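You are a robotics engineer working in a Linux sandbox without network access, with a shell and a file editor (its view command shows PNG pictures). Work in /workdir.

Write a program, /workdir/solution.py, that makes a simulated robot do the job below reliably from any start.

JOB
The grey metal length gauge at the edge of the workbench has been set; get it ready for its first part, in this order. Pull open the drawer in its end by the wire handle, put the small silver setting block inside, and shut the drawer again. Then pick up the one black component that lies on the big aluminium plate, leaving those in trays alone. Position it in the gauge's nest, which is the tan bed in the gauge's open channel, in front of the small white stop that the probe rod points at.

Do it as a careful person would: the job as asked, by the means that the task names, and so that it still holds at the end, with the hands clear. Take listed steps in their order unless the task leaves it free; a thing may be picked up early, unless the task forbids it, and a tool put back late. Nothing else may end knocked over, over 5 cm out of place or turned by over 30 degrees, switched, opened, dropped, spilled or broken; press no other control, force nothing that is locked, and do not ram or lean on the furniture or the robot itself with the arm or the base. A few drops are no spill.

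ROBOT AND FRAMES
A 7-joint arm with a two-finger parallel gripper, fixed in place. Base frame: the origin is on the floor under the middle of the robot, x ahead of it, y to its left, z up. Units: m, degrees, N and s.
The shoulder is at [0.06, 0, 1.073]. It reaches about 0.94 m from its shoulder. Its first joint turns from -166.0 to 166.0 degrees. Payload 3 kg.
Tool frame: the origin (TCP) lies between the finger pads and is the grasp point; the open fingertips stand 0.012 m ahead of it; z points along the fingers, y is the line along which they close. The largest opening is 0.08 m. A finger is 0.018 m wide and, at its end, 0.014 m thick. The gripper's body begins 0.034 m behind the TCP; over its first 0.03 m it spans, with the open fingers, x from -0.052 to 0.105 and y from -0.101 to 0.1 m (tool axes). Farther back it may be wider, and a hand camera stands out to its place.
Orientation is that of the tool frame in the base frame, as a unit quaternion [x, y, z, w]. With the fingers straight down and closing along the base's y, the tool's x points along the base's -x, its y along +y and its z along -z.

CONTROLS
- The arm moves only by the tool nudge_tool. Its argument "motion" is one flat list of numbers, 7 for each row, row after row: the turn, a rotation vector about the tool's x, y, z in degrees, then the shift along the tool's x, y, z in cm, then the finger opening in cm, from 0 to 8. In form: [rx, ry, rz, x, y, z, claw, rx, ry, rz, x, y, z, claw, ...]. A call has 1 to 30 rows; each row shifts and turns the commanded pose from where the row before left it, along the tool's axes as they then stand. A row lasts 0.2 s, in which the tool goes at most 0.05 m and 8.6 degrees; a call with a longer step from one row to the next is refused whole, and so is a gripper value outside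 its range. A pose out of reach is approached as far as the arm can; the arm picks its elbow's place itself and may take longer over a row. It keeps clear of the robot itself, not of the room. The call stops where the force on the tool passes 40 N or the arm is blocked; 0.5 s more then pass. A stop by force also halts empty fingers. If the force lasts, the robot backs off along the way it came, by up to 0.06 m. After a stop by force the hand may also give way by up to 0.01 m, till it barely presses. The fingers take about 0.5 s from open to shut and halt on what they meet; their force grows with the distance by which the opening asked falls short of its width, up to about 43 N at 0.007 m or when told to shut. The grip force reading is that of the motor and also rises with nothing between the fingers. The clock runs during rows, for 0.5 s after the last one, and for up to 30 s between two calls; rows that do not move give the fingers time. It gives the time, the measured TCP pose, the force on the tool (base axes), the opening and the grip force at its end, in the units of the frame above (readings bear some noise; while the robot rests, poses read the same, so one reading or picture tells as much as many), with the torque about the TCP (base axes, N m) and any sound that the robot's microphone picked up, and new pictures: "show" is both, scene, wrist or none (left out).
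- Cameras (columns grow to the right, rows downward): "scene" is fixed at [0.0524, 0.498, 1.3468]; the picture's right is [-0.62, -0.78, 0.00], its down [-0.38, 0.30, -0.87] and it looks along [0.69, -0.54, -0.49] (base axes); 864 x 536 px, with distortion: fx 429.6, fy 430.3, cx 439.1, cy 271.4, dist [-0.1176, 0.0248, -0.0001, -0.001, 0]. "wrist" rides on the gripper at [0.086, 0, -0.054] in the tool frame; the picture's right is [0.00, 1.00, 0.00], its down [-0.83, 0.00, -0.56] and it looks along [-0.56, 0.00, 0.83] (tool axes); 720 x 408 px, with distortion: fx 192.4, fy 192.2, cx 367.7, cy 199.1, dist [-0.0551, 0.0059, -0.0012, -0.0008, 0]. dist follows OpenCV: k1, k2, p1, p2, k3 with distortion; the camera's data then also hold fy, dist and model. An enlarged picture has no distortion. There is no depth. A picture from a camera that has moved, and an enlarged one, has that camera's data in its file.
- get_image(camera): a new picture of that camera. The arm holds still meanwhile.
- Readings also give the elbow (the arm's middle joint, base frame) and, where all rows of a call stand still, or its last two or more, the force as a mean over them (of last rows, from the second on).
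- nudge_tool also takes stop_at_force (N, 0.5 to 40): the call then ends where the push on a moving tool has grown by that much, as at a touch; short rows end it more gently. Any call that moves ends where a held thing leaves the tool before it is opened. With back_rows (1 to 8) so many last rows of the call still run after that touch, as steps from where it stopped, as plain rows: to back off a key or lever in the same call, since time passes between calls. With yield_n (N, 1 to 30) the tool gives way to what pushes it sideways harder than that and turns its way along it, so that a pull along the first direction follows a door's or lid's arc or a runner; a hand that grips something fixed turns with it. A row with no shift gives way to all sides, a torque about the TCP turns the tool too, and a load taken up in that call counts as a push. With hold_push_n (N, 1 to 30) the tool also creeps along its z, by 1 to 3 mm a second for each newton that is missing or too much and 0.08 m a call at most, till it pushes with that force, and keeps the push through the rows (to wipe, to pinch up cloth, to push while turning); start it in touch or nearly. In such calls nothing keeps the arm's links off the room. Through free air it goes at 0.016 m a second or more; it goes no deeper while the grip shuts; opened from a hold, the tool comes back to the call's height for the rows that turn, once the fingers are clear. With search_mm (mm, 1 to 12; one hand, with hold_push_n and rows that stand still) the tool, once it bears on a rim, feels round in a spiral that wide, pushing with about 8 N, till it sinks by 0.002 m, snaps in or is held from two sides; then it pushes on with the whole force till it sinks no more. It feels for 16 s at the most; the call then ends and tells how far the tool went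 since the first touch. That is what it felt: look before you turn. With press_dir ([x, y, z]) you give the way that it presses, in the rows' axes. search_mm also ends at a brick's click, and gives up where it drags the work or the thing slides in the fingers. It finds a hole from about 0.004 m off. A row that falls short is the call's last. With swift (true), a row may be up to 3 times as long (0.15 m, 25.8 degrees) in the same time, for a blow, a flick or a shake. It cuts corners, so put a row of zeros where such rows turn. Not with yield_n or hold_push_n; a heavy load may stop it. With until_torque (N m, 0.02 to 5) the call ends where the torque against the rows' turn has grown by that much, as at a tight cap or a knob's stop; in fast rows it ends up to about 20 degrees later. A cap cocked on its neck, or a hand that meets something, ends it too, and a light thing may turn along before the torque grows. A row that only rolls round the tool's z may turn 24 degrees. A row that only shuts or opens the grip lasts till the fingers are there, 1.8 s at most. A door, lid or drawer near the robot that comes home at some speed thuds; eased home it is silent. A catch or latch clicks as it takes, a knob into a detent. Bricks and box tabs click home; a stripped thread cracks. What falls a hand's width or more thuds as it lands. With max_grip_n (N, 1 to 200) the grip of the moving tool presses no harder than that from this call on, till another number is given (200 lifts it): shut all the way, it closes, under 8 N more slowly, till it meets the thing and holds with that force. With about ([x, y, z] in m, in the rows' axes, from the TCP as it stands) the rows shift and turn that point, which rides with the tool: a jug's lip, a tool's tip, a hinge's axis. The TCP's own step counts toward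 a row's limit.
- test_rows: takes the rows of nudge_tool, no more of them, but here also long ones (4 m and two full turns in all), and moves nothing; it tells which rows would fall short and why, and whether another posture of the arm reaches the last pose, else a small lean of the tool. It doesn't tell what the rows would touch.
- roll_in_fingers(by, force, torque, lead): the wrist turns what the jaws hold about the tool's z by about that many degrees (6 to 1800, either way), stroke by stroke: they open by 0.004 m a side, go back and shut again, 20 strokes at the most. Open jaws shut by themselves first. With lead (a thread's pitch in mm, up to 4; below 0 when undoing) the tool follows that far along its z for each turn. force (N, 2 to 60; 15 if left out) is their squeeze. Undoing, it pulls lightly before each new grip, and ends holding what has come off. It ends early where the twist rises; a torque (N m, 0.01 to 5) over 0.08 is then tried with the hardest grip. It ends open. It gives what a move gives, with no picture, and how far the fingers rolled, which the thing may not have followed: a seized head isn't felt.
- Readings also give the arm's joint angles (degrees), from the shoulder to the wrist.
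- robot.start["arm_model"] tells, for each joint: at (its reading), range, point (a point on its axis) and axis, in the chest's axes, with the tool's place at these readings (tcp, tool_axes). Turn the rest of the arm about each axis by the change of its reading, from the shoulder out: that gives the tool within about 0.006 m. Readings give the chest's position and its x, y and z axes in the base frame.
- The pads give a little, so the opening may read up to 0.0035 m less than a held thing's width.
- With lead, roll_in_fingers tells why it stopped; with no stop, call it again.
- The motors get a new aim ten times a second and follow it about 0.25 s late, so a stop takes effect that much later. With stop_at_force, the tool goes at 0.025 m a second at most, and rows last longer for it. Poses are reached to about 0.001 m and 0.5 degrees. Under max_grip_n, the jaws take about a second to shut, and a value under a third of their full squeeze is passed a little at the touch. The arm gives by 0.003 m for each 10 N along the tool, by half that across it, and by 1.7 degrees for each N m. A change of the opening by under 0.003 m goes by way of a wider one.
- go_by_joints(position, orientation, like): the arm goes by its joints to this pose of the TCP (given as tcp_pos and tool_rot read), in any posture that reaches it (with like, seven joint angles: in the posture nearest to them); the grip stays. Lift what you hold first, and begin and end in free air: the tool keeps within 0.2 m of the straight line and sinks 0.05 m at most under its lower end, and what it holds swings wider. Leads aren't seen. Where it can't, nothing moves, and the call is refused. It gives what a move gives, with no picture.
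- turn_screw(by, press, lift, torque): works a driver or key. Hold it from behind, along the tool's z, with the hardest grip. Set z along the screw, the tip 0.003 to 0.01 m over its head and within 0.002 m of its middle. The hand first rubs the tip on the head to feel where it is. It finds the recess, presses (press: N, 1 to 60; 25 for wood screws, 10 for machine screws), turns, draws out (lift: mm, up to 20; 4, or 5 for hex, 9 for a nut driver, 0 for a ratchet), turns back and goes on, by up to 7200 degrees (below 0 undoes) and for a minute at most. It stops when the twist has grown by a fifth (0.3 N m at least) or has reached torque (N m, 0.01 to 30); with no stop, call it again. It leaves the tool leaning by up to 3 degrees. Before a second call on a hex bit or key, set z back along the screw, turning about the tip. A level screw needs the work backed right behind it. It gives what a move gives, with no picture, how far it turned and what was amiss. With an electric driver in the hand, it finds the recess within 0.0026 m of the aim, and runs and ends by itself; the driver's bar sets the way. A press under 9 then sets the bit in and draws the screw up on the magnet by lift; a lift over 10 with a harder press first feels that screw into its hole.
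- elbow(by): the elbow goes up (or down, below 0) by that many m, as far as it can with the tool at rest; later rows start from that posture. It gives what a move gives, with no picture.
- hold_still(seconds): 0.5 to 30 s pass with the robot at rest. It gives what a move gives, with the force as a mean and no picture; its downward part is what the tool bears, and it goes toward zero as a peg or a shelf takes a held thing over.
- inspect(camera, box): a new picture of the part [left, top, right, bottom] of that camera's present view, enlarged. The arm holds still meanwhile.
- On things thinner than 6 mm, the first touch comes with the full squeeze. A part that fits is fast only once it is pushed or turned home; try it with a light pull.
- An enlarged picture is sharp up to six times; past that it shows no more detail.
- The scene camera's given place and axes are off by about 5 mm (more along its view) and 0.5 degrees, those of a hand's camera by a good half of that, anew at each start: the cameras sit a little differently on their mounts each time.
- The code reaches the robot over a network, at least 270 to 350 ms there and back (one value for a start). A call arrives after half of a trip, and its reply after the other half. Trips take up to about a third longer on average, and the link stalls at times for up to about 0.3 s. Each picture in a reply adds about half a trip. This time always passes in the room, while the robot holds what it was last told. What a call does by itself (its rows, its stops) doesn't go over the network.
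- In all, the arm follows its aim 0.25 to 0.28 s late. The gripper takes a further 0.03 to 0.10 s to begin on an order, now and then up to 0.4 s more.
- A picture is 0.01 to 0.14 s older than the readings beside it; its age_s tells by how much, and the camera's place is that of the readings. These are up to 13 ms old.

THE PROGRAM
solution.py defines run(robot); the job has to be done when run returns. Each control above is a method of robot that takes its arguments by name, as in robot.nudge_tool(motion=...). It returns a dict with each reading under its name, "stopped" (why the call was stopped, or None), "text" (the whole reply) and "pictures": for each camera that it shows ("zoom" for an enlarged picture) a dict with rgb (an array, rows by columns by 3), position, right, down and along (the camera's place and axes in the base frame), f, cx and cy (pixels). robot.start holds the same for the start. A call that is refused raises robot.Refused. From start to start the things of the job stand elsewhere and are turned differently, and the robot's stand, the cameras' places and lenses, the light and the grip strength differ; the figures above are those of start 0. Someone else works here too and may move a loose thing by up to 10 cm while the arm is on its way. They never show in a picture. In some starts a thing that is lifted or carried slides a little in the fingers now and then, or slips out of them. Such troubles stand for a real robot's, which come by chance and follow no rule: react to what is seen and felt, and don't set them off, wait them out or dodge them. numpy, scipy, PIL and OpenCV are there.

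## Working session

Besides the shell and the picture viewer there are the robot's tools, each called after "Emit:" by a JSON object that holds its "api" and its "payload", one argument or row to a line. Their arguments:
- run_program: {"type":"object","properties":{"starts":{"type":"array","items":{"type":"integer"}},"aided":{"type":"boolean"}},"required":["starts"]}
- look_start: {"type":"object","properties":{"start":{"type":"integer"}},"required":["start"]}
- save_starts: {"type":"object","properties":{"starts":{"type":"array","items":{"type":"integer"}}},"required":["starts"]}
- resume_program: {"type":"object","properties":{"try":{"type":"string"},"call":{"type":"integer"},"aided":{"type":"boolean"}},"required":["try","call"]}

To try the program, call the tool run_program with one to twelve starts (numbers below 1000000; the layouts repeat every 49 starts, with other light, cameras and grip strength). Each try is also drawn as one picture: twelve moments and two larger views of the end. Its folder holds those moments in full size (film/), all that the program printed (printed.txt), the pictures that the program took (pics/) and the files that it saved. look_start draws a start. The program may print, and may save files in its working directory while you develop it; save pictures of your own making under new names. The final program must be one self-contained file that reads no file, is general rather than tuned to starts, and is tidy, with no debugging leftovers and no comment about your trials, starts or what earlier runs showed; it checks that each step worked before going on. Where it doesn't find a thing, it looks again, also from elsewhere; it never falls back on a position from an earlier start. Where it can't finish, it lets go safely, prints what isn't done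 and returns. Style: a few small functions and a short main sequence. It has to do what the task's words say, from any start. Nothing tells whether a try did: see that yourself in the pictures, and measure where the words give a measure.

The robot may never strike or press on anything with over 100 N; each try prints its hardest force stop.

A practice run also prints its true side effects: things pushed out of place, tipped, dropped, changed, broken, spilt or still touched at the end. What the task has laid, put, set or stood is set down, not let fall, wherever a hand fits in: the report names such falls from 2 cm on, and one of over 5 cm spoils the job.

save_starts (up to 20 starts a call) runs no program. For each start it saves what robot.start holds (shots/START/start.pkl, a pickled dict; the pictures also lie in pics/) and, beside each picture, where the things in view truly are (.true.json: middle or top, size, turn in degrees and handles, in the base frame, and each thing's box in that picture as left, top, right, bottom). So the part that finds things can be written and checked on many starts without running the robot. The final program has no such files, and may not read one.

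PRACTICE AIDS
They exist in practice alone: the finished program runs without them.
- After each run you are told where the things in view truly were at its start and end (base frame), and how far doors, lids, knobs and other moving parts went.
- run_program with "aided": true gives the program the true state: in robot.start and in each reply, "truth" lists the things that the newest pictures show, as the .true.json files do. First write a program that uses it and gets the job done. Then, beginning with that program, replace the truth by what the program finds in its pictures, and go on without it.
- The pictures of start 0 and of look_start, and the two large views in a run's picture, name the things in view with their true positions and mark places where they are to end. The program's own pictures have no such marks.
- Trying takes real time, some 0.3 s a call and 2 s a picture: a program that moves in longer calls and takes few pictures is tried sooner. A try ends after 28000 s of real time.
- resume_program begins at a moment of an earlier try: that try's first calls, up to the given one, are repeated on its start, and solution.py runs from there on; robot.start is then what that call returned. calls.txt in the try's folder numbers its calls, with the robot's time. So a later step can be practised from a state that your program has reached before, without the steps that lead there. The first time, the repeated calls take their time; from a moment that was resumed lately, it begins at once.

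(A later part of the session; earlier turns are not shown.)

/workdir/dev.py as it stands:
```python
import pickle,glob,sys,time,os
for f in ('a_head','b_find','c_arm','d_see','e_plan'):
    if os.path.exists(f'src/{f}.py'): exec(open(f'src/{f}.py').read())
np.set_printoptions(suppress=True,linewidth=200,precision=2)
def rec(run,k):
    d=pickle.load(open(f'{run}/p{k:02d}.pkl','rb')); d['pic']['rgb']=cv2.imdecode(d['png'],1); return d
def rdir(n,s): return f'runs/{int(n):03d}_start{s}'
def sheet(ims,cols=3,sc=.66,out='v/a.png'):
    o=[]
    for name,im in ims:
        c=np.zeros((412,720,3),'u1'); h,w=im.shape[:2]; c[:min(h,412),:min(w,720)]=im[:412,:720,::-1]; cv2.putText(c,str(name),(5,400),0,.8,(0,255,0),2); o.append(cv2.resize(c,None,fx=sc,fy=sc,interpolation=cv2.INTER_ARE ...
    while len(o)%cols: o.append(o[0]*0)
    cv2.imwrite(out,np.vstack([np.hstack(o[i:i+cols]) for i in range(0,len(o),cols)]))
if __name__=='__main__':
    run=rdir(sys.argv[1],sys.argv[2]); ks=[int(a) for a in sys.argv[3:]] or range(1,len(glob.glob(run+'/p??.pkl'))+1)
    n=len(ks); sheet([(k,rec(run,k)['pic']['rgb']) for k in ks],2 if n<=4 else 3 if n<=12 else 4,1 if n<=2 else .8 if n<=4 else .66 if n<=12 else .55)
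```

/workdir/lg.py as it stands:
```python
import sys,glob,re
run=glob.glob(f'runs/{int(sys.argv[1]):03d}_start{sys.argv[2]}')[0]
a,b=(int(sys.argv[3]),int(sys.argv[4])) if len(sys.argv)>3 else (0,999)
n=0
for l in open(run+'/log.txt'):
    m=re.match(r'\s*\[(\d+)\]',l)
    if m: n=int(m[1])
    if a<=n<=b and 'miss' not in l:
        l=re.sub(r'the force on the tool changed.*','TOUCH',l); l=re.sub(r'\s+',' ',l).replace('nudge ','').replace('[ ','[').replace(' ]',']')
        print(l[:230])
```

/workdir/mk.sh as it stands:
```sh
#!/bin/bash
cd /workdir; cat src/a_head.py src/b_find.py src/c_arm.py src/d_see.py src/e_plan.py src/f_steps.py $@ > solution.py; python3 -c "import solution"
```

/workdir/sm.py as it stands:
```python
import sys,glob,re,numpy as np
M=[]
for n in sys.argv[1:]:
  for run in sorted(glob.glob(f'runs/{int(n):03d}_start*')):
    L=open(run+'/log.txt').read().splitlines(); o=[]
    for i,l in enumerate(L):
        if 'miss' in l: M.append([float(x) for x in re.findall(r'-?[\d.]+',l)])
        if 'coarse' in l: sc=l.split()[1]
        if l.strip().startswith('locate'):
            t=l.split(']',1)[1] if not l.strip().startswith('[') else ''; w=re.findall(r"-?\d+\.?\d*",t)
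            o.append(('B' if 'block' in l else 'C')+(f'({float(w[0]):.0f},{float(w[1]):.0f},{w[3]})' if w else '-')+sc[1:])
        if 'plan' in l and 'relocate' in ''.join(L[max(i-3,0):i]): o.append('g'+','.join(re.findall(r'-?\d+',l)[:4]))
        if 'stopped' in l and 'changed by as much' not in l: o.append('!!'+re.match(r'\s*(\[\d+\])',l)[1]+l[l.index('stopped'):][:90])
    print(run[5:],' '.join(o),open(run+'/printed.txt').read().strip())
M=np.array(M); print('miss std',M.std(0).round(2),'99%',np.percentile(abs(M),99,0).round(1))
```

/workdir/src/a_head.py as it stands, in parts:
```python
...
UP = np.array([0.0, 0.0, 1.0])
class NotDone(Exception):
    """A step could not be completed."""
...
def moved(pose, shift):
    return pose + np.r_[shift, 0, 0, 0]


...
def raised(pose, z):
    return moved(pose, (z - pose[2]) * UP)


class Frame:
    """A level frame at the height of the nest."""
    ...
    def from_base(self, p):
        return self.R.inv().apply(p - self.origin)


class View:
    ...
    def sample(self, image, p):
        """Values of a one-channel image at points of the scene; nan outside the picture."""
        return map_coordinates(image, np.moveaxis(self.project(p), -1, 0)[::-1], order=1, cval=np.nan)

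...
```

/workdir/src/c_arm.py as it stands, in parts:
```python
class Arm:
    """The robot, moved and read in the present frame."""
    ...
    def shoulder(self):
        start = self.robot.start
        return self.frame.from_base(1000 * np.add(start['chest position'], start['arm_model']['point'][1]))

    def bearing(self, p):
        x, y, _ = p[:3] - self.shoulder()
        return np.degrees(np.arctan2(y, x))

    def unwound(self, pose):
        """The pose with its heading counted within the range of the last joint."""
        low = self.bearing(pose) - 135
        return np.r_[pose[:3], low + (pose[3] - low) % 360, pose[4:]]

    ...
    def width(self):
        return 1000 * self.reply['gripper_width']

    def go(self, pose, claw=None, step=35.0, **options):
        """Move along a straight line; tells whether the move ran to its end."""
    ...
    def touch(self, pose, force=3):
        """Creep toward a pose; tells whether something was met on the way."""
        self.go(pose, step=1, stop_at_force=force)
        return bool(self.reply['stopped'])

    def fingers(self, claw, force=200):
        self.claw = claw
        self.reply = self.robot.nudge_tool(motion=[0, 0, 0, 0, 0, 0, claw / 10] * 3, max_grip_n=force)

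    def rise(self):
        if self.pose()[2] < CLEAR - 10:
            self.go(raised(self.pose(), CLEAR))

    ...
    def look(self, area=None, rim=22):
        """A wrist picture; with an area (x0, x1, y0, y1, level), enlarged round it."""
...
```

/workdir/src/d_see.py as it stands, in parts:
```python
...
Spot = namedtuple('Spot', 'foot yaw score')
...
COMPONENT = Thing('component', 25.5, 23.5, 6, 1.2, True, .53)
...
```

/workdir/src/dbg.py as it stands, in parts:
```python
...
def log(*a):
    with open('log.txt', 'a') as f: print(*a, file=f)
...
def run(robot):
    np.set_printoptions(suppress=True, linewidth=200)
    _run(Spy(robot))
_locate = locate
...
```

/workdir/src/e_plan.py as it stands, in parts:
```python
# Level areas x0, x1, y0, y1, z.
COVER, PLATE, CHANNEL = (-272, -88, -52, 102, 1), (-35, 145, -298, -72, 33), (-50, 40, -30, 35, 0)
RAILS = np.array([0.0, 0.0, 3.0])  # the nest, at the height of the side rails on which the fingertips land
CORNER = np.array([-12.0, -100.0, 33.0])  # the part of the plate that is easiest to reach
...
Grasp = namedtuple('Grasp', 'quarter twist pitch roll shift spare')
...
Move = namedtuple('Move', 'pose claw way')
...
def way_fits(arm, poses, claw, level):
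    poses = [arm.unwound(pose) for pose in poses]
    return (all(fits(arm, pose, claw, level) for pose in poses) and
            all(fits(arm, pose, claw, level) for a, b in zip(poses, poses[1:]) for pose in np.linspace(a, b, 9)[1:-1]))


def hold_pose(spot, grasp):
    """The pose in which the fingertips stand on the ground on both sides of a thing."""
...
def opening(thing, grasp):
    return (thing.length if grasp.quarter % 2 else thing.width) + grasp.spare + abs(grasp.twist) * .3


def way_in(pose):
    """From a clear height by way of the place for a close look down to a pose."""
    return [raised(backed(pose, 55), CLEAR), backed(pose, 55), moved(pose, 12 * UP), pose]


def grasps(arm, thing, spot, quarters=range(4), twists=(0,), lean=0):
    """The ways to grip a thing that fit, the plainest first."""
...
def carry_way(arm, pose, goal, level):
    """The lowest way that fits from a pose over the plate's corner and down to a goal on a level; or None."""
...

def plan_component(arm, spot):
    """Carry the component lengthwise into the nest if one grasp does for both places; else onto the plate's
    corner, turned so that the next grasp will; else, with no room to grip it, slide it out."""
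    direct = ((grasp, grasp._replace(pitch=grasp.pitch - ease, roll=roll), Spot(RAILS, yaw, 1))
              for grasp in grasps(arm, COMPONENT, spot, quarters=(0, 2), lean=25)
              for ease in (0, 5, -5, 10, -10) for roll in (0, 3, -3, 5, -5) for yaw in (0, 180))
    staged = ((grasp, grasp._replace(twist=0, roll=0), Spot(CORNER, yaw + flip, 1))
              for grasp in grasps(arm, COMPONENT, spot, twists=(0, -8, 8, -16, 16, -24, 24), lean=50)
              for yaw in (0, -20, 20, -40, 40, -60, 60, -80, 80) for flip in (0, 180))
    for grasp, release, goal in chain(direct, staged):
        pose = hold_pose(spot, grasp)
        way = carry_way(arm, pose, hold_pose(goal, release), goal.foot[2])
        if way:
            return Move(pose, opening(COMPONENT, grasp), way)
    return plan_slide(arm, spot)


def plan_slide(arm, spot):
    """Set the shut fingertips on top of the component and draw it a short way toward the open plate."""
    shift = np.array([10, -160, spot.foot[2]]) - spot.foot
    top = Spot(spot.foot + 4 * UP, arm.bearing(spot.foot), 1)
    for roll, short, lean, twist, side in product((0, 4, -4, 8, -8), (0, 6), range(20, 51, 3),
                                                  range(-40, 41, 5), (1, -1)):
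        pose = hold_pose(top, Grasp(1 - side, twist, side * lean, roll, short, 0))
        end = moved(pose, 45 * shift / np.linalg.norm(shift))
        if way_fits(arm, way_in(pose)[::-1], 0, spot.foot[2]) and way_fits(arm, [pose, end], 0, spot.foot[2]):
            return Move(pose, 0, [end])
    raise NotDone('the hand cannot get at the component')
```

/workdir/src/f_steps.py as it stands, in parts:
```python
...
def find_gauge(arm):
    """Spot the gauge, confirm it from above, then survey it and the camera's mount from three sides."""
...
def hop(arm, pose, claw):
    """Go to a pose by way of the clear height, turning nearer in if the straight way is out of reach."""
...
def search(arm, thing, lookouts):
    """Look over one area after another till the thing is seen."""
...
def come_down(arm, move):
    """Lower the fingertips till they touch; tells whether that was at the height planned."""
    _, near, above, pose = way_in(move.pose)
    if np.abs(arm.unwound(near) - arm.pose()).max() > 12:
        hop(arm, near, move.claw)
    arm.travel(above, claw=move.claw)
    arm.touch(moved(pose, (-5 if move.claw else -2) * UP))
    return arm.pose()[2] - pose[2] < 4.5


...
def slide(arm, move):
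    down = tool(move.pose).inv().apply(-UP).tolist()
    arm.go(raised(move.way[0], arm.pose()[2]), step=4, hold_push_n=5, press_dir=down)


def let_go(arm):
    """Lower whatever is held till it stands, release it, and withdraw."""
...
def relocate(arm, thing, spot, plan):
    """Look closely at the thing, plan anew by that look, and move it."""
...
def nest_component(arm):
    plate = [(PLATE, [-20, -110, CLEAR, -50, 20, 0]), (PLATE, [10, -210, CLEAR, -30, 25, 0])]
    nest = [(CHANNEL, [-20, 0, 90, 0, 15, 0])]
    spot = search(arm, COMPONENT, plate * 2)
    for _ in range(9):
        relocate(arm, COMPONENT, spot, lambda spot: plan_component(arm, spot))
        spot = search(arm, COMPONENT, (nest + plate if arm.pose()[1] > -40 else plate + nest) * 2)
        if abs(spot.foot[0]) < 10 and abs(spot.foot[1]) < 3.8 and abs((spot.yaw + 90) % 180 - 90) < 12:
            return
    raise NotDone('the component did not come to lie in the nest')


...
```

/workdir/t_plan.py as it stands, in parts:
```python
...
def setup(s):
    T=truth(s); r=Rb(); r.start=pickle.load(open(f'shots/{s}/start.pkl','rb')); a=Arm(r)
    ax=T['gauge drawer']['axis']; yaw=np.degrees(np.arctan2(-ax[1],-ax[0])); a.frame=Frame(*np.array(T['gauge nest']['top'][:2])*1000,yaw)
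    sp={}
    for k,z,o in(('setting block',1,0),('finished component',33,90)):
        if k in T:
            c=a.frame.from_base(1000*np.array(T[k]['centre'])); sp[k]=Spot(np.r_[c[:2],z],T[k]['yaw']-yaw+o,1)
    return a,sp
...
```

```bash
cd /workdir && cp -r src src_v1 && python3 - <<'E'
p='src/e_plan.py'; s=open(p).read()
a=s.index('def plan_component'); 
s=s[:a]+'''def plan_component(arm, spot):
    """Carry the component lengthwise into the nest if one grasp does for both places; else onto the plate's
    corner, turned so that the next grasp will.  Where there is no room to grip it, slide it."""
    if spot.foot[2] == CHANNEL[4]:
        return plan_slide(arm, spot, -spot.foot, -np.clip(askew(spot), -25, 25))
    direct = ((grasp, grasp._replace(pitch=grasp.pitch - ease, roll=roll), Spot(RAILS, yaw, 1))
              for grasp in grasps(arm, COMPONENT, spot, quarters=(0, 2), lean=25)
              for ease in (0, 5, -5, 10, -10) for roll in (0, 3, -3, 5, -5) for yaw in (0, 180))
    staged = ((grasp, grasp._replace(twist=0, roll=0), Spot(CORNER, yaw + flip, 1))
              for grasp in grasps(arm, COMPONENT, spot, twists=(0, -8, 8, -16, 16, -24, 24), lean=50)
              for yaw in (0, -20, 20, -40, 40, -60, 60, -80, 80) for flip in (0, 180))
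    for grasp, release, goal in chain(direct, staged):
        pose = hold_pose(spot, grasp)
        way = carry_way(arm, pose, hold_pose(goal, release), goal.foot[2])
        if way:
            return Move(pose, opening(COMPONENT, grasp), way)
    inward = np.array([10, -160, PLATE[4]]) - spot.foot
    return plan_slide(arm, spot, 45 * inward / np.linalg.norm(inward), 0)


def askew(spot):
    return (spot.yaw + 90) % 180 - 90


def plan_slide(arm, spot, shift, spin):
    """Set the shut fingertips on top of the component, and shift and spin it where it lies."""
    top = Spot(spot.foot + COMPONENT.height * UP, arm.bearing(spot.foot), 1)
    goal = Spot(top.foot + shift, top.yaw + spin, 1)
    for roll, short, lean, twist, side in product((0, 4, -4, 8, -8), (0, 6), range(0, 51, 3),
                                                  sorted(range(-90, 91, 5), key=abs), (1, -1)):
        pose, end = (hold_pose(place, Grasp(1 - side, twist, side * lean, roll, short, 0)) for place in (top, goal))
        if way_fits(arm, way_in(pose)[::-1], 0, top.foot[2]) and way_fits(arm, [pose, end], 0, top.foot[2]):
            return Move(pose, 0, [end])
    raise NotDone('the hand cannot get at the component')

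'''
open(p,'w').write(s)
E
cat t_plan.py | head -30
cat > t_ch.py <<'E'
from t_plan import *
import time
seen=set()
for s in range(49):
    a,sp=setup(s); key=tuple((a.shoulder()[:2]/10).round())
    if key in seen: continue
    seen.add(key); o=[]
    for x,y,yaw in ((0,-7,-11),(0,7,10),(5,-15,0),(0,-22,0),(0,-30,0),(-10,0,20),(15,0,0),(0,20,0),(0,0,45)):
        t=time.time()
        try: m=plan_component(a,Spot(np.array([x,y,0.]),yaw,1)); o.append(','.join(str(int(v)) for v in a.unwound(m.pose)[3:].round()))
        except NotDone: o.append('NONE')
    print(s,a.shoulder()[:2].round(),o,round(time.time()-t,1),flush=True)
E
./mk.sh; python3 t_ch.py
```

```text
from dev import *
from truth import truth
class Rb: pass
def setup(s):
    T=truth(s); r=Rb(); r.start=pickle.load(open(f'shots/{s}/start.pkl','rb')); a=Arm(r)
    ax=T['gauge drawer']['axis']; yaw=np.degrees(np.arctan2(-ax[1],-ax[0])); a.frame=Frame(*np.array(T['gauge nest']['top'][:2])*1000,yaw)
    sp={}
    for k,z,o in(('setting block',1,0),('finished component',33,90)):
        if k in T:
            c=a.frame.from_base(1000*np.array(T[k]['centre'])); sp[k]=Spot(np.r_[c[:2],z],T[k]['yaw']-yaw+o,1)
    return a,sp
if __name__=='__main__':
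  for s in range(49):
    a,sp=setup(s); t=time.time(); c=sp.get('finished component')
    if c is None: print(s,'no truth'); continue
    g=next(grasps(a,COMPONENT,c),None); b=next(grasps(a,BLOCK,sp['setting block']),None) if 'setting block' in sp else 0
    print(s,c.foot[:2].round(),round(np.hypot(*(c.foot-a.shoulder())[:2])),g and tuple(g),g and round(a.bearing(c.foot)-a.unwound(hold_pose(c,g))[3]),b and tuple(b),f'{time.time()-t:.1f}')
0 [-690.  255.] ['-21,0,0', '-10,0,0', '-21,0,0', '-62,0,0', '-87,0,0', '-1,0,0', '-15,0,0', '-19,0,0', '5,0,0'] 0.1
1 [-757.  213.] ['-16,0,0', '-10,0,0', '-17,3,0', '-57,3,0', '-88,3,0', '-1,0,0', '-15,3,0', '-14,0,0', '4,0,0'] 0.1
3 [-590.  405.] ['-30,0,0', '-54,0,0', '-35,0,0', '-61,0,0', '-86,0,0', '0,0,0', '-49,0,0', '-23,0,0', '-49,0,0'] 0.0
4 [-708.  247.] ['-20,0,0', '-14,0,0', '-20,0,0', '-61,0,0', '-86,0,0', '-4,0,0', '-14,0,0', '-18,0,0', '1,0,0'] 0.1
6 [-700.  195.] ['-16,0,0', '-10,0,0', '-17,0,0', '-62,0,0', '-88,0,0', '-1,0,0', '-15,0,0', '-14,0,0', '4,0,0'] 0.1
7 [-550.  445.] ['-29,0,0', '-54,0,0', '-35,0,0', '-60,0,0', '-91,0,0', '-4,0,0', '-48,0,0', '-23,0,0', '-49,0,0'] 0.0
10 [-740.  205.] ['-16,0,0', '-10,0,0', '-16,0,0', '-62,0,0', '-88,0,0', '-1,0,0', '-15,0,0', '-14,0,0', '5,0,0'] 0.1
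11 [-700.  145.] ['-12,0,0', '-11,0,0', '-13,0,0', '-63,0,0', '-89,0,0', '-2,0,0', '-11,0,0', '-10,0,0', '3,0,0'] 0.1
12 [-708.  347.] ['-27,0,0', '-11,0,0', '-22,3,0', '-58,3,0', '-68,3,0', '-1,0,0', '-16,3,0', '-20,0,0', '-51,0,0'] 0.1
13 [-608.  247.] ['-23,0,0', '-12,0,0', '-23,0,0', '-64,0,0', '-90,0,0', '-2,0,0', '-12,0,0', '-21,0,0', '-47,0,0'] 0.1
14 [-750.  145.] ['-11,0,0', '-10,0,0', '-12,0,0', '-63,0,0', '-88,0,0', '-1,0,0', '-11,0,0', '-9,0,0', '4,0,0'] 0.1
15 [-700.  295.] ['-23,0,0', '-12,0,0', '-19,0,0', '-59,0,0', '-90,0,0', '-3,0,0', '-12,0,0', '-21,0,0', '-48,0,0'] 0.1
16 [-700.   95.] ['-8,0,0', '-7,0,0', '-9,0,0', '-59,0,0', '-90,0,0', '-3,0,0', '-8,0,0', '-6,0,0', '2,0,0'] 0.1
17 [-492.  463.] ['-59,0,0', '-58,0,0', '-49,0,0', '-60,0,0', '-90,0,0', '-4,0,0', '-47,0,0', '-22,0,0', '-48,0,0'] 0.0
18 [-558.  213.] ['-22,0,0', '-10,0,0', '-22,0,0', '-63,0,0', '-89,0,0', '-1,0,0', '-15,0,0', '-19,0,0', '4,0,0'] 0.1
19 [-750.  195.] ['-15,0,0', '-14,0,0', '-16,0,0', '-61,0,0', '-87,0,0', '0,0,0', '-14,0,0', '-13,0,0', '5,0,0'] 0.1
20 [-690.  205.] ['-17,0,0', '-11,0,0', '-18,0,0', '-63,0,0', '-89,0,0', '-2,0,0', '-11,0,0', '-15,0,0', '3,0,0'] 0.1
21 [-740.  355.] ['9,9,0', '-15,6,0', '-61,12,0', '-62,12,0', '108,-12,0', '-6,6,0', '-60,12,0', '-24,6,0', '-61,12,0'] 0.2
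25 [-508.  462.] ['-28,0,0', '-57,0,0', '-48,0,0', '-64,0,0', '-89,0,0', '-3,0,0', '-51,0,0', '-21,0,0', '-47,0,0'] 0.0
26 [-508.  263.] ['-28,0,0', '-12,0,0', '-18,0,0', '-59,0,0', '-90,0,0', '-3,0,0', '-12,0,0', '-21,0,0', '-47,0,0'] 0.0
30 [-658.  163.] ['-14,0,0', '-13,0,0', '-15,0,0', '-61,0,0', '-86,0,0', '-4,0,0', '-14,0,0', '-12,0,0', '1,0,0'] 0.1
32 [-650.  145.] ['-13,0,0', '-12,0,0', '-14,0,0', '-59,0,0', '-90,0,0', '-3,0,0', '-12,0,0', '-11,0,0', '2,0,0'] 0.1
33 [-590.  305.] ['-28,0,0', '-12,0,0', '-23,0,0', '-64,0,0', '-90,0,0', '-3,0,0', '-12,0,0', '-21,0,0', '-47,0,0'] 0.0
34 [-658.  212.] ['-18,0,0', '-12,0,0', '-19,0,0', '-60,0,0', '-90,0,0', '-3,0,0', '-13,0,0', '-16,0,0', '2,0,0'] 0.1
40 [-600.  195.] ['-19,0,0', '-12,0,0', '-19,0,0', '-60,0,0', '-91,0,0', '-3,0,0', '-13,0,0', '-16,0,0', '2,0,0'] 0.1
41 [-758.  313.] ['12,9,0', '-12,6,0', '-58,12,0', '-59,12,0', '111,-12,0', '-3,6,0', '-62,12,0', '-21,6,0', '-62,12,0'] 0.2
42 [-750.  245.] ['-19,0,0', '-13,0,0', '-19,3,0', '-60,3,0', '-70,3,0', '-3,0,0', '-13,3,0', '-17,0,0', '2,0,0'] 0.1
43 [-600.  395.] ['-24,0,0', '-13,0,0', '-29,0,0', '-60,0,0', '-90,0,0', '-4,0,0', '-48,0,0', '-22,0,0', '-48,0,0'] 0.0
44 [-142.  412.] ['-71,0,0', '-71,0,0', '-71,0,0', '-72,0,0', '-87,0,0', '-2,0,0', '-49,0,0', '-70,0,0', '-71,0,0'] 0.0
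46 [-708.  298.] ['-23,0,0', '-12,0,0', '-24,0,0', '-59,0,0', '-90,0,0', '-3,0,0', '-12,0,0', '-21,0,0', '-48,0,0'] 0.1
48 [-707.  163.] ['-14,0,0', '-12,0,0', '-14,0,0', '-60,0,0', '-90,0,0', '-3,0,0', '-13,0,0', '-11,0,0', '2,0,0'] 0.1
```

```bash
cd /workdir && python3 - <<'E'
p='src/f_steps.py'; s=open(p).read()
s=s.replace("""    arm.touch(moved(pose, (-5 if move.claw else -2) * UP))
    return arm.pose()[2] - pose[2] < 4.5
""","""    arm.touch(moved(pose, -5 * UP))
    return arm.pose()[2] - pose[2] < (4.5 if move.claw else 8)
""")
s=s.replace("step=4, hold_push_n=5","step=3, hold_push_n=5")
s=s.replace("""        if abs(spot.foot[0]) < 10 and abs(spot.foot[1]) < 3.8 and abs((spot.yaw + 90) % 180 - 90) < 12:
""","""        if abs(spot.foot[0]) < 8 and abs(spot.foot[1]) + .2 * abs(askew(spot)) < 3.5:
""")
open(p,'w').write(s)
p='src/e_plan.py'; s=open(p).read()
s=s.replace("(-50, 40, -30, 35, 0)","(-50, 45, -36, 36, 0)")
open(p,'w').write(s)
E
cat > src/x_drop.py <<'E'

import random
def _run(robot):
    arm = Arm(robot)
    find_gauge(arm)
    nest_component(arm)
    rnd = random.Random(int(abs(robot.start['pictures']['scene']['position'][0]) * 1e6))
    for Y in rnd.sample(YS, len(YS)):
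        try:
            area = CHANNEL
            spot = search(arm, COMPONENT, [(CHANNEL, [-20, 0, 90, 0, 15, 0])])
            spot = Spot(np.r_[spot.foot[:2], 3], round(spot.yaw / 180) * 180, 1)
            g = next(grasps(arm, COMPONENT, spot, quarters=(0, 2), lean=25))
            m = Move(hold_pose(spot, g), opening(COMPONENT, g), [])
            come_down(arm, m); arm.go(moved(arm.pose(), .3 * UP)); arm.fingers(0, force=25)
            p = arm.pose(); arm.go(raised(p, m.pose[2] + 43)); arm.go(moved(arm.pose(), [rnd.uniform(-6, 3), Y - p[1], 0]))
            log('DROP', Y, 'w', arm.width()); print('DROP', Y, round(arm.width()))
            arm.fingers(32); arm.rise()
            hop(arm, np.array([-20, -20, 110, 0, 15, 0.]), 80); arm.look(CHANNEL)
            nest_component(arm); print('ok')
        except NotDone as e:
            print('FAIL', e); let_go(arm); break
YS = [-46, -42, -38, -33, -28, -22, -16, -11, -7, 7]
E
sed -i 's/_run(Spy(robot))/globals()["_run"](Spy(robot))/' src/dbg.py
python3 - <<'E'
p='/workdir/src/f_steps.py'; s=open(p).read()
s=s.replace("""    spot = search(arm, COMPONENT, plate * 2)
    for _ in range(9):
        relocate(arm, COMPONENT, spot, lambda spot: plan_component(arm, spot))
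        spot = search(arm, COMPONENT, (nest + plate if arm.pose()[1] > -40 else plate + nest) * 2)
        if abs(spot.foot[0]) < 8 and abs(spot.foot[1]) + .2 * abs(askew(spot)) < 3.5:
            return
""","""    for _ in range(12):
        x, y, _ = arm.pose()[:3]
        spot = search(arm, COMPONENT, (nest + plate if x > -100 and y > -55 else plate + nest) * 2)
        if abs(spot.foot[0]) < 8 and abs(spot.foot[1]) + .2 * abs(askew(spot)) < 3.5:
            return
        relocate(arm, COMPONENT, spot, lambda spot: plan_component(arm, spot))
""")
open(p,'w').write(s)
E
./mk.sh src/dbg.py src/x_drop.py
```

```text
(no output)
```

Emit:
{"api": "run_program", "payload": {
  "starts": [4,6,23,33],
  "aided": true
}}

```text
start 4: the program ran to its end; ended at 147 s after 80 calls; force stops 0; side effects: part loose tipped; picture: runs/024_start4/film.png
truly, at the start (base frame, m): gauge drawer middle [0.263, -0.52, 0.79], slid to 0.0 (shut 0.0, open 0.15); setting block middle [0.332, -0.578, 0.837], turned -123.0 degrees; gauge drawer tray top [0.254, -0.51, 0.778], turned -45.0 degrees; finished component middle [0.231, -0.807, 0.868], turned 113.0 degrees; gauge nest top [0.386, -0.675, 0.832], turned -45.0 degrees; steel rod middle [0.344, -0.606, 0.836], turned -45.0 degrees; thin air tube middle [0.464, -0.599, 0.821]
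truly, at the end (base frame, m): gauge drawer middle [0.263, -0.52, 0.79], slid to 0.0 (shut 0.0, open 0.15); setting block middle [0.332, -0.578, 0.837], turned -123.0 degrees; finished component middle [0.361, -0.694, 0.83], turned 45.0 degrees; gauge nest top [0.386, -0.675, 0.832], turned -45.0 degrees; gauge probe middle [0.443, -0.733, 0.836], slid to -0.0 (shut 0.0, open 0.036); steel rod middle [0.344, -0.606, 0.836], turned -45.0 degrees; nylon shim middle [0.524, -0.761, 0.902], turned -45.0 degrees; nylon shim middle [0.531, -0.768, 0.902], turned -45.0 degrees; long nylon shim middle [0.513, -0.806, 0.902], turned -45.0 degrees; thin air tube middle [0.464, -0.599, 0.821]; finished component middle [0.221, -0.7, 0.824], turned -45.0 degrees; finished component middle [0.245, -0.723, 0.807], turned -46.0 degrees; finished component middle [0.228, -0.646, 0.807], turned -44.0 degrees; finished component middle [0.214, -0.753, 0.824], turned -44.0 degrees; finished component middle [0.198, -0.676, 0.824], turned -46.0 degrees; finished component middle [0.205, -0.623, 0.824], turned -45.0 degrees
truly, parts that move: gauge drawer slides from 0 (shut) to 150 (open) mm: 0 at the start, 0 to 0 on the way, 0 at the end; gauge probe slides from 0 (shut) to 36 (open) mm: -0 at the start, -0 to -0 on the way, -0 at the end; second far bristle tips slides from 0 (shut) to 28 (open) mm: -0 at the start, -0 to -0 on the way, -0 at the end; second far bristle tuft turns from 0 (shut) to 50 (open) degrees: -0 at the start, -0 to -0 on the way, -0 at the end; far nipper jaw turns from 0 (shut) to 7 (open) degrees: 7 at the start, 7 to 7 on the way, 7 at the end; first far bristle tips slides from 0 (shut) to 28 (open) mm: -0 at the start, -0 to -0 on the way, -0 at the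 end; near nipper jaw turns from 0 (shut) to 7 (open) degrees: 7 at the start, 7 to 7 on the way, 7 at the end; first far bristle tuft turns from 0 (shut) to 50 (open) degrees: -0 at the start, -0 to -0 on the way, -0 at the end
DROP -33 23
FAIL the hand cannot get at the component

start 6: the program ran to its end; ended at 106 s after 65 calls; force stops 0; side effects: part loose tipped; picture: runs/024_start6/film.png
truly, at the start (base frame, m): gauge drawer middle [0.231, 0.504, 0.79], slid to 0.0 (shut 0.0, open 0.15); setting block middle [0.25, 0.452, 0.837], turned -96.0 degrees; gauge drawer tray top [0.231, 0.49, 0.778], turned 90.0 degrees; finished component middle [0.464, 0.735, 0.868], turned -14.0 degrees; gauge nest top [0.255, 0.7, 0.832], turned 90.0 degrees; steel rod middle [0.235, 0.621, 0.836], turned 90.0 degrees; finished component middle [0.345, 0.535, 0.824], turned 90.0 degrees; finished component middle [0.388, 0.502, 0.824], turned 89.0 degrees; finished component middle [0.345, 0.535, 0.807], turned 90.0 degrees; finished component middle [0.388, 0.535, 0.824], turned 91.0 degrees; finished component middle [0.345, 0.568, 0.807], turned 91.0 degrees; finished component middle [0.388, 0.568, 0.824], turned 89.0 degrees; finished component middle [0.431, 0.502, 0.824], turned 91.0 degrees; finished component middle [0.389, 0.601, 0.824], turned 90.0 degrees; thin air tube middle [0.145, 0.702, 0.821]; finished component middle [0.431, 0.535, 0.824], turned 88.0 degrees
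truly, at the end (base frame, m): gauge drawer middle [0.231, 0.504, 0.79], slid to 0.0 (shut 0.0, open 0.15); setting block middle [0.25, 0.452, 0.837], turned -96.0 degrees; gauge drawer tray top [0.231, 0.49, 0.778], turned 90.0 degrees; second far bristle tips middle [0.548, 0.581, 0.928], slid to -0.0 (shut 0.0, open 0.028); far nipper jaw middle [0.583, 0.582, 0.951], turned to 7.0 degrees (shut 0.0, open 7.0); second far bristle tuft middle [0.548, 0.581, 0.895], turned to -0.0 degrees (shut 0.0, open 50.0); finished component middle [0.432, 0.634, 0.824], turned 91.0 degrees; finished component middle [0.56, 0.635, 0.841], turned 89.0 degrees; finished component middle [0.474, 0.634, 0.807], turned 91.0 degrees; finished component middle [0.56, 0.602, 0.841], turned 92.0 degrees; blister tray middle [0.452, 0.569, 0.839], turned 90.0 degrees; finished component middle [0.475, 0.634, 0.79], turned 89.0 degrees; second near bristle tips middle [0.636, 0.588, 0.927], slid to -0.0 (shut 0.0, open 0.028); finished component middle [0.518, 0.634, 0.79], turned 92.0 degrees; blister tray middle [0.453, 0.568, 0.822], turned 90.0 degrees; finished component middle [0.56, 0.569, 0.841], turned 91.0 degrees
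truly, parts that move: gauge drawer slides from 0 (shut) to 150 (open) mm: 0 at the start, 0 to 0 on the way, 0 at the end; second far bristle tips slides from 0 (shut) to 28 (open) mm: -0 at the start, -0 to -0 on the way, -0 at the end; gauge probe slides from 0 (shut) to 36 (open) mm: -0 at the start, -0 to -0 on the way, -0 at the end; far nipper jaw turns from 0 (shut) to 7 (open) degrees: 7 at the start, 7 to 7 on the way, 7 at the end; second far bristle tuft turns from 0 (shut) to 50 (open) degrees: -0 at the start, -0 to -0 on the way, -0 at the end; first far bristle tuft turns from 0 (shut) to 50 (open) degrees: -0 at the start, -0 to -0 on the way, -0 at the end; second near bristle tips slides from 0 (shut) to 28 (open) mm: -0 at the start, -0 to -0 on the way, -0 at the end
DROP -28 23
FAIL the component was not found

start 23: the program ran to its end; ended at 290 s after 172 calls; force stops 0; side effects: none; picture: runs/024_start23/film.png
truly, at the start (base frame, m): gauge drawer middle [0.131, 0.504, 0.79], slid to 0.0 (shut 0.0, open 0.15); setting block middle [0.164, 0.551, 0.837], turned -170.0 degrees; gauge drawer tray top [0.131, 0.49, 0.778], turned 90.0 degrees; finished component middle [0.366, 0.775, 0.868], turned -73.0 degrees; gauge nest top [0.155, 0.7, 0.832], turned 90.0 degrees; finished component middle [0.288, 0.502, 0.824], turned 89.0 degrees; first far bristle tips middle [0.454, 0.55, 0.928], slid to -0.0 (shut 0.0, open 0.028); finished component middle [0.374, 0.503, 0.841], turned 89.0 degrees; finished component middle [0.331, 0.502, 0.824], turned 91.0 degrees; finished component middle [0.245, 0.535, 0.824], turned 90.0 degrees; finished component middle [0.288, 0.535, 0.824], turned 91.0 degrees; second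 far bristle tips middle [0.448, 0.581, 0.928], slid to -0.0 (shut 0.0, open 0.028); finished component middle [0.331, 0.535, 0.824], turned 88.0 degrees; second left bristle tips middle [0.482, 0.535, 0.928], slid to -0.0 (shut 0.0, open 0.028); first far bristle tuft middle [0.454, 0.55, 0.895], turned to -0.0 degrees (shut 0.0, open 50.0); finished component middle [0.245, 0.535, 0.807], turned 90.0 degrees
truly, at the end (base frame, m): gauge drawer middle [0.131, 0.504, 0.79], slid to 0.0 (shut 0.0, open 0.15); setting block middle [0.164, 0.551, 0.837], turned -170.0 degrees; finished component middle [0.117, 0.705, 0.823], turned 0.0 degrees; gauge nest top [0.155, 0.7, 0.832], turned 90.0 degrees; steel rod middle [0.135, 0.621, 0.836], turned 90.0 degrees; thin air tube middle [0.045, 0.702, 0.821]; gauge probe middle [0.155, 0.781, 0.836], slid to -0.0 (shut 0.0, open 0.036); nylon shim middle [0.118, 0.859, 0.902], turned 90.0 degrees; nylon shim middle [0.118, 0.869, 0.902], turned 90.0 degrees; long nylon shim middle [0.157, 0.883, 0.902], turned 90.0 degrees; finished component middle [0.245, 0.568, 0.807], turned 91.0 degrees; finished component middle [0.289, 0.601, 0.824], turned 90.0 degrees; finished component middle [0.245, 0.535, 0.824], turned 90.0 degrees; finished component middle [0.288, 0.634, 0.807], turned 89.0 degrees; finished component middle [0.288, 0.568, 0.824], turned 89.0 degrees; finished component middle [0.245, 0.535, 0.807], turned 90.0 degrees
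truly, parts that move: gauge drawer slides from 0 (shut) to 150 (open) mm: 0 at the start, 0 to 0 on the way, 0 at the end; first far bristle tips slides from 0 (shut) to 28 (open) mm: -0 at the start, -0 to -0 on the way, -0 at the end; second far bristle tips slides from 0 (shut) to 28 (open) mm: -0 at the start, -0 to -0 on the way, -0 at the end; second left bristle tips slides from 0 (shut) to 28 (open) mm: -0 at the start, -0 to -0 on the way, -0 at the end; first far bristle tuft turns from 0 (shut) to 50 (open) degrees: -0 at the start, -0 to -0 on the way, -0 at the end; gauge probe slides from 0 (shut) to 36 (open) mm: -0 at the start, -0 to -0 on the way, -0 at the end; far nipper jaw turns from 0 (shut) to 7 (open) degrees: 7 at the start, 7 to 7 on the way, 7 at the end; second far bristle tuft turns from 0 (shut) to 50 (open) degrees: -0 at the start, -0 to -0 on the way, -0 at the end
DROP -46 23
FAIL the component did not come to lie in the nest

start 33: the program ran to its end; ended at 516 s after 336 calls; force stops 0; side effects: part loose tipped; picture: runs/024_start33/film.png
truly, at the start (base frame, m): gauge drawer middle [0.454, -0.281, 0.79], slid to 0.0 (shut 0.0, open 0.15); setting block middle [0.501, -0.271, 0.837], turned 120.0 degrees; gauge drawer tray top [0.44, -0.281, 0.778], turned 0.0 degrees; finished component middle [0.73, -0.534, 0.868], turned 154.0 degrees; gauge nest top [0.65, -0.305, 0.832], turned 0.0 degrees; steel rod middle [0.571, -0.286, 0.836], turned 0.0 degrees; finished component middle [0.485, -0.396, 0.824], turned 0.0 degrees; thin air tube middle [0.652, -0.196, 0.821]; finished component middle [0.485, -0.396, 0.807], turned 0.0 degrees; finished component middle [0.518, -0.396, 0.807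], turned 1.0 degrees; finished component middle [0.485, -0.439, 0.824], turned 1.0 degrees; finished component middle [0.452, -0.438, 0.824], turned -1.0 degrees; finished component middle [0.518, -0.439, 0.824], turned -1.0 degrees; finished component middle [0.551, -0.439, 0.824], turned 0.0 degrees; gauge probe middle [0.731, -0.305, 0.836], slid to -0.0 (shut 0.0, open 0.036); nylon shim middle [0.809, -0.268, 0.902], turned 0.0 degrees
truly, at the end (base frame, m): gauge drawer middle [0.454, -0.281, 0.79], slid to 0.0 (shut 0.0, open 0.15); setting block middle [0.501, -0.271, 0.837], turned 120.0 degrees; finished component middle [0.642, -0.337, 0.83], turned -91.0 degrees; gauge nest top [0.65, -0.305, 0.832], turned 0.0 degrees; gauge probe middle [0.731, -0.305, 0.836], slid to -0.0 (shut 0.0, open 0.036); steel rod middle [0.571, -0.286, 0.836], turned 0.0 degrees; nylon shim middle [0.809, -0.268, 0.902], turned 0.0 degrees; nylon shim middle [0.819, -0.268, 0.902], turned 0.0 degrees; long nylon shim middle [0.833, -0.308, 0.902], turned 0.0 degrees; thin air tube middle [0.652, -0.196, 0.821]; finished component middle [0.551, -0.439, 0.824], turned 0.0 degrees; finished component middle [0.584, -0.438, 0.807], turned -1.0 degrees; finished component middle [0.518, -0.396, 0.807], turned 1.0 degrees; finished component middle [0.584, -0.482, 0.824], turned 1.0 degrees; finished component middle [0.518, -0.439, 0.824], turned -1.0 degrees; finished component middle [0.485, -0.396, 0.824], turned 0.0 degrees
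truly, parts that move: gauge drawer slides from 0 (shut) to 150 (open) mm: 0 at the start, 0 to 0 on the way, 0 at the end; gauge probe slides from 0 (shut) to 36 (open) mm: -0 at the start, -0 to -0 on the way, -0 at the end; second far bristle tips slides from 0 (shut) to 28 (open) mm: -0 at the start, -0 to -0 on the way, -0 at the end; far nipper jaw turns from 0 (shut) to 7 (open) degrees: 7 at the start, 7 to 7 on the way, 7 at the end; second far bristle tuft turns from 0 (shut) to 50 (open) degrees: -0 at the start, -0 to -0 on the way, -0 at the end; near nipper jaw turns from 0 (shut) to 7 (open) degrees: 7 at the start, 7 to 7 on the way, 7 at the end; first far bristle tips slides from 0 (shut) to 28 (open) mm: -0 at the start, -0 to -0 on the way, -0 at the end
DROP -38 0
ok
DROP -16 23
ok
DROP -33 0
ok
DROP -46 0
ok
DROP 7 0
ok
DROP -7 0
ok
DROP -42 0
ok
DROP -11 23
ok
DROP -22 0
ok
DROP -28 23
FAIL the hand cannot get at the component
```

```bash
cd /workdir && python3 sm.py 24 | cut -c1-1500; cat > v_drop.py <<'E'
from dev import *
ims=[]
for run in sorted(glob.glob(f'runs/{int(sys.argv[1]):03d}_start*')):
    L=open(run+'/log.txt').read().splitlines(); Y=None
    for l in L:
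        if l.startswith('DROP'): Y=l.split()[1] if float(l.split()[3])>10 else None
        if Y and '] pic' in l:
            k=int(l.split()[2]); d=rec(run,k); T=d['truth'].get('finished component'); c=Frame(*d['frame']).from_base(1000*np.array(T['centre'])) if T else None
            print(run,Y,k,c,{k:v for k,v in T.items() if k not in('centre','box','name')} if T else ''); ims.append((f'{run[9:]} Y{Y} p{k}',d['pic']['rgb'])); Y=None
sheet(ims,3 if len(ims)<=12 else 4,.66 if len(ims)<=12 else .55)
E
python3 v_drop.py 24
```

```text
024_start23 C(74,-210,106).76 C(75,-211,104).00 g-76,20,0,36 C(-3,-2,185).83 C(-3,-2,185).83 C(-11,35,180).54 C(-18,38,184).56 g-90,18,-4,0 C(-8,33,180).74 C-.51 C(-8,33,180).76 C-.46 C(-9,36,180).72 C-.46 C(-8,33,180).77 C-.50 C(-9,36,180).73 C-.46 C(-8,33,180).77 C-.43 C(-9,36,180).75 C-.46 C(-9,33,180).74 C-.46 C(-9,33,180).76 C-.46 C(-9,33,180).74 C-.47 C(-9,36,180).72 C-.45 DROP -46 23
FAIL the component did not come to lie in the nest
024_start33 C(81,-228,63).78 C(80,-228,64).96 g-26,20,0,38 C(-12,-99,0).92 C(-13,-99,0).98 g0,0,0,36 C(-1,2,355).89 C(-0,2,360).88 C(-1,3,0).91 C(-1,3,0).91 C(0,-17,0).79 C(-2,-18,0).56 g-49,0,0,0 C(-1,-1,0).87 C(-1,-0,0).88 C(-1,-1,2).86 C(-1,-0,0).86 C(-1,-1,360).86 C(-2,-1,0).87 C(-1,-1,2).87 C(-1,-0,360).87 C(-1,-0,0).86 C(-1,-0,0).85 C(-1,4,0).91 C(-2,4,0).85 g-22,0,0,0 C(0,-1,0).87 C(-0,-1,0).88 C(12,-1,274).85 C(12,-0,268).87 g-52,0,0,0 C(3,2,439).83 C(2,1,350).67 g-22,0,0,0 C(0,0,178).86 C(0,1,177).87 C(-0,3,180).95 C(-1,3,180).95 C(-14,-32,338).60 C(-24,-44,194).60 DROP -38 0
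ok
DROP -16 23
ok
DROP -33 0
ok
DROP -46 0
ok
DROP 7 0
ok
DROP -7 0
ok
DROP -42 0
ok
DROP -11 23
ok
DROP -22 0
ok
DROP -28 23
FAIL the hand cannot get at the component
024_start4 C(-17,-202,68).91 C(-16,-203,66).00 g-24,10,0,38 C(-12,-99,0).92 C(-12,-99,0).98 g0,0,0,36 C(0,2,0).87 C(2,2,0).85 C(-11,-33,342).56 C(-24,-44,169).55 DROP -33 23
FAIL the hand cannot get at the component
024_start6 C(34,-209,166).81 C(35,-209,165).00 g-15,15,0,36 C(-2,0,180).87 C(-2,0,180).88 C-.49 C-.37 C-.47 C-.49 C-.36 C-.48 DROP -28 23
FAIL the component was not found
miss std [0.82 0.84 0.91] 99% [2.5 2.3 2.8]
runs/024_start23 -46 9 [-1.95 36.89  0.  ] {'size': [0.024, 0.026, 0.006], 'yaw': 0.0, 'tilt': 90, 'foot_top_z': [0.82, 0.844]}
runs/024_start33 -16 14 [ -2.56 -16.56   6.  ] {'size': [0.024, 0.026, 0.006], 'yaw': 89.0, 'tilt': 0, 'foot_top_z': [0.835, 0.841]}
runs/024_start33 -11 36 [12.37  0.51  3.  ] {'size': [0.024, 0.026, 0.006], 'yaw': -84.0, 'tilt': 180, 'foot_top_z': [0.832, 0.838]}
runs/024_start33 -28 46 [ -7.49 -30.58  -2.  ] {'size': [0.024, 0.026, 0.006], 'yaw': -91.0, 'tilt': 139, 'foot_top_z': [0.82, 0.841]}
runs/024_start4 -33 11 [ -4.17 -31.99  -2.  ] {'size': [0.024, 0.026, 0.006], 'yaw': 45.0, 'tilt': 41, 'foot_top_z': [0.82, 0.841]}
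runs/024_start6 -28 9 [ -8.94 -35.57   0.  ] {'size': [0.024, 0.026, 0.006], 'yaw': -180.0, 'tilt': 112, 'foot_top_z': [0.82, 0.845]}
```

View /workdir/v/a.png

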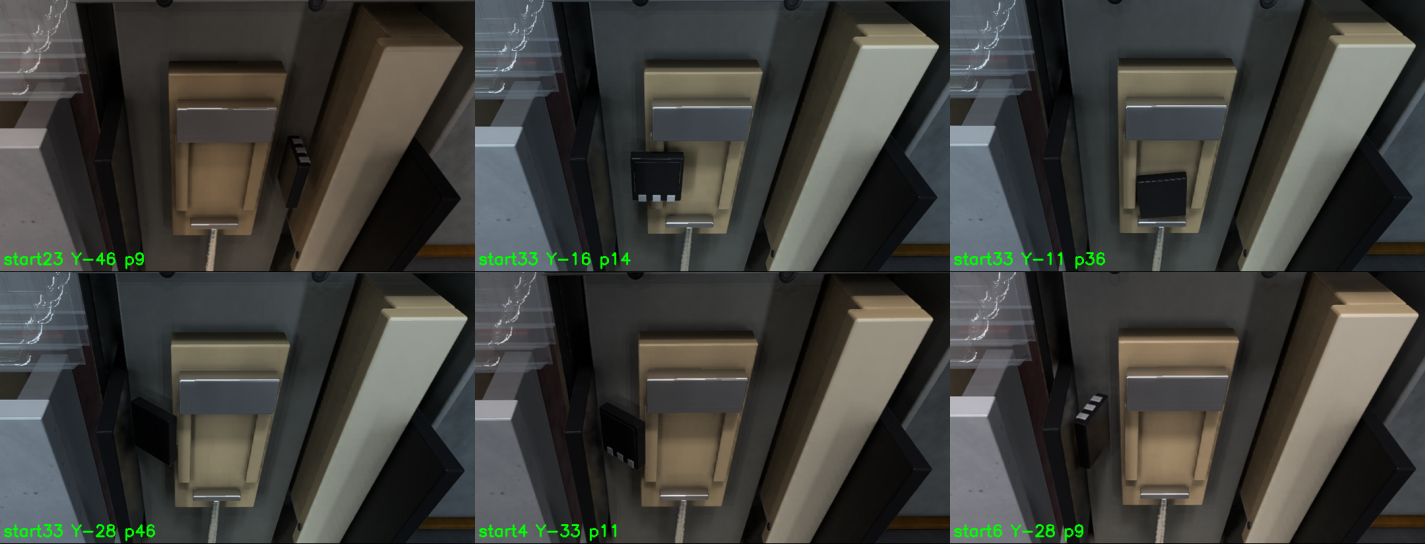

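```bash
cd /workdir && ls -d runs/*_start1; python3 lg.py 21 1 24 120 | cut -c1-150 | grep -v "^ plan\|coarse" | tail -52
```

```text
runs/002_start1
runs/021_start1
 [59] t118 [-20. -108.9 165.] [-49.6 20.3 0.2] F [0.8 -0.2 0.5] w80.1/0 [37 44 -21 72 7 47 25] 
 [60] pic 11 search 
 locate component [-35 145 -298 -72 33] (array([23.5, -208.5, 33.]), 450, 0.49) 
 [61] t121 [-133.7 -57.9 164.5] [-49.7 20.3 0.1] F [0.6 0.1 -1.7] w80.1/0 [47 21 -26 110 -1 33 29] 
 [62] t128 [-148.3 -88.5 164.7] [105.8 -45.1 -0.2] F [-0.6 -0.1 -0.5] w80.1/0 [37 20 -15 112 -60 34 -80] 
 [63] t130 [12.4 -169.9 164.5] [106.1 -44.8 0.4] F [0.1 0.3 -0.4] w40.1/0 [28 54 -9 57 -40 47 -104] 
 [64] t132 [12.4 -168.8 87.4] [106.1 -45.3 -0.4] F [0.4 0. 1.] w40.1/0 [29 60 -11 58 -42 41 -98] 
 [65] pic 12 take 
 locate component [12. 36. -220. -196. 33.] (array([23.5, -211.5, 33.]), 0, 0.95) 
 [66] t135 [12.2 -169.7 164.5] [106.2 -45.1 -0.2] F [0.3 0.1 -0.3] w40.1/0 [28 54 -9 58 -40 46 -104] 
 [67] t137 [-149. -89.8 164.3] [106.1 -45.3 -0.2] F [0. 0.1 0.4] w40.1/0 [37 20 -16 112 -61 33 -80] 
 [68] t143 [-162.2 -114.6 165.3] [-16.5 40. -4.1] F [0.4 0.5 -0.7] w40.1/0 [22 18 -1 120 42 2 -48] 
 [69] t145 [-8.7 -195.9 164.3] [-15.8 39.6 -4.] F [-0.2 0.6 -0.3] w40.1/0 [26 47 -13 74 31 22 -32] 
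 [70] t147 [-10.2 -197.5 92.1] [-15.6 40.1 -4.1] F [0.5 0.3 -0.2] w40.1/0 [24 53 -8 74 32 15 -36] 
 [71] t148 [23.1 -211.3 63.8] [-15.7 40. -4.1] F [-0.8 0.4 0.6] w40.1/0 [23 65 -10 56 30 20 -30] 
 [72] t152 [23.4 -210.3 50.] [-16.4 40. -4.] F [-0.2 -0.6 1.] w40.1/0 [23 67 -10 56 30 19 -29] stopped in row 17: TOUCH 
 [73] t153 [24. -208.9 50.7] [-16.2 39.9 -4.2] F [0.5 -0.4 -0.3] w40.1/0 [23 67 -10 56 30 19 -29] 
 [74] t155 [23.9 -209.1 50.8] [-16.2 39.9 -4.2] F [0.2 0.4 0.] w23.0/22 [23 67 -10 56 30 19 -29] 
 [75] t157 [23.6 -210.5 58.7] [-16.2 40.1 -4.1] F [-0.2 -0.6 0.6] w23.0/21 [23 66 -10 56 30 20 -29] 
 [76] t159 [-12.4 -99.7 59.4] [-36.3 40. 0.5] F [0. -0.2 0.] w23.0/22 [46 53 -26 87 33 6 -4] 
 [77] t160 [-12.1 -99.4 59.] [-35.8 40.2 -0.2] F [1.1 0.6 -0.4] w23.0/22 [47 53 -27 87 33 7 -4] 
 [78] t161 [-13.1 -99.4 54.9] [-35.8 39.7 -0.2] F [-1.2 0.2 0.] w23.0/22 [47 53 -27 87 33 7 -4] 
 [79] t163 [-12.3 -100.1 51.8] [-35.6 39.8 -0.3] F [-0.7 0.7 0.] w23.0/22 [46 54 -27 87 33 7 -4] stopped in row 5: TOUCH 
 [80] t165 [-12.3 -100.1 51.8] [-35.8 39.7 -0.3] F [0.9 -0.9 -0.5] w29.7/0 [46 54 -27 87 33 7 -4] 
 [81] t166 [-12.1 -99.8 63.4] [-35.7 39.6 -0.2] F [0.3 0.3 -0.2] w29.7/0 [47 53 -27 87 33 8 -3] 
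 [82] t167 [-40.9 -78.8 93.9] [-36.1 40. -0.1] F [0.4 1.6 0.] w29.7/0 [52 45 -30 98 32 5 -4] 
 [83] t169 [-42.1 -79.1 164.9] [-36. 39.9 -0.2] F [0. 0. -0.2] w29.7/0 [57 38 -36 99 28 12 -1] 
 [84] t170 [-20.3 -109.6 164.2] [-49.9 20. 0.2] F [-0.4 0.1 0.4] w79.9/0 [49 50 -40 71 26 51 17] 
 [85] t172 [-20.4 -109.7 164.2] [-49.9 20.1 0.1] F [0.3 -0.8 -0.6] w79.9/0 [49 50 -40 71 26 50 17] 
 [86] pic 13 search 
 locate component [-35 145 -298 -72 33] (array([-9. , -102.2, 33.]), 323, 0.69) 
 [87] t174 [-12.2 -98.7 165.2] [-37. 4.9 -0.2] F [0. 0.2 -1.] w36.0/0 [35 61 -31 39 26 79 8] 
 [88] t176 [-12.1 -99.7 100.3] [-37.1 4.9 -0.1] F [-0.2 -0.1 -0.7] w36.0/0 [36 62 -30 47 27 71 6] 
 [89] pic 14 take 
 locate component [-21. 3. -114. -90. 33.] (array([-9.5, -102.5, 33.]), 323, 0.85) 
 [90] t178 [-9.2 -101.9 58.3] [-37.2 4.8 0.4] F [-0.1 0.2 0.] w36.0/0 [35 66 -29 46 27 68 6] 
 [91] t182 [-9.2 -102.9 46.] [-37.1 4.9 -0.1] F [0.4 -0.5 0.] w36.0/0 [35 67 -28 46 27 67 6] stopped in row 15: TOUCH 
 [92] t183 [-9.5 -102.8 47.2] [-37.1 4.9 -0.1] F [-0.6 -0.1 0.1] w36.0/0 [35 67 -28 46 27 67 6] 
 [93] t185 [-9.5 -102.8 47.2] [-37.1 4.9 -0.1] F [-0.4 0.2 0.] w23.1/22 [35 67 -28 46 27 67 6] 
 [94] t186 [-9.5 -102. 56.5] [-36.9 5.3 -0.1] F [-0.3 -0.3 0.6] w23.1/22 [36 66 -29 48 27 66 6] 
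 [95] t188 [-13.3 -100.1 55.] [-0.2 5.2 3.2] F [-0.2 -0.5 -0.7] w23.1/22 [30 65 -20 46 24 69 -32] 
 [96] t190 [0.1 -0.1 56.2] [0.2 5. 3.1] F [0.2 0.6 0.4] w23.1/22 [40 57 -19 61 23 62 -27] 
 [97] t192 [0.3 -0.2 24.2] [0.2 5. 3.] F [0.6 0.2 -0.2] w12.4/0 [41 60 -21 61 26 59 -28] 
 [98] t193 [0.2 -0.4 24.1] [0.2 4.9 2.8] F [-0.1 0.2 0.1] w30.0/0 [41 60 -21 61 26 59 -28] 
 [99] t194 [-0.1 -0.4 36.2] [0.2 4.9 2.8] F [0.1 1.3 -0.7] w30.0/0 [41 59 -21 61 26 60 -28] 
 [100] t196 [-4.5 -3.6 79.2] [0.2 4.9 2.9] F [0. 0.6 0.] w30.0/0 [41 54 -22 62 24 63 -27] 
 [101] t197 [-4.7 -3.4 165.1] [0.2 4.9 2.8] F [-0.3 0. 0.6] w30.0/0 [40 50 -22 57 22 72 -25] 
 [102] t198 [-20.1 0.1 165.9] [0. 15. -0.] F [0.4 0.2 0.2] w80.1/0 [45 38 -22 81 23 51 -29] 
 [103] t200 [-20.5 0.3 90.4] [-0.1 15. -0.] F [-0.2 0.7 -0.8] w80.1/0 [45 44 -22 83 27 43 -32] 
 [104] pic 15 search 
 locate component [-50 40 -30 35 0] (array([-5.2, -0.5, 0.]), 360, 0.68) 
 [105] t202 [-21.4 -0.4 163.9] [-0.1 14.9 -0.1] F [0.5 0.1 -1.3] w80.1/0 [45 38 -23 81 24 50 -29] 
```

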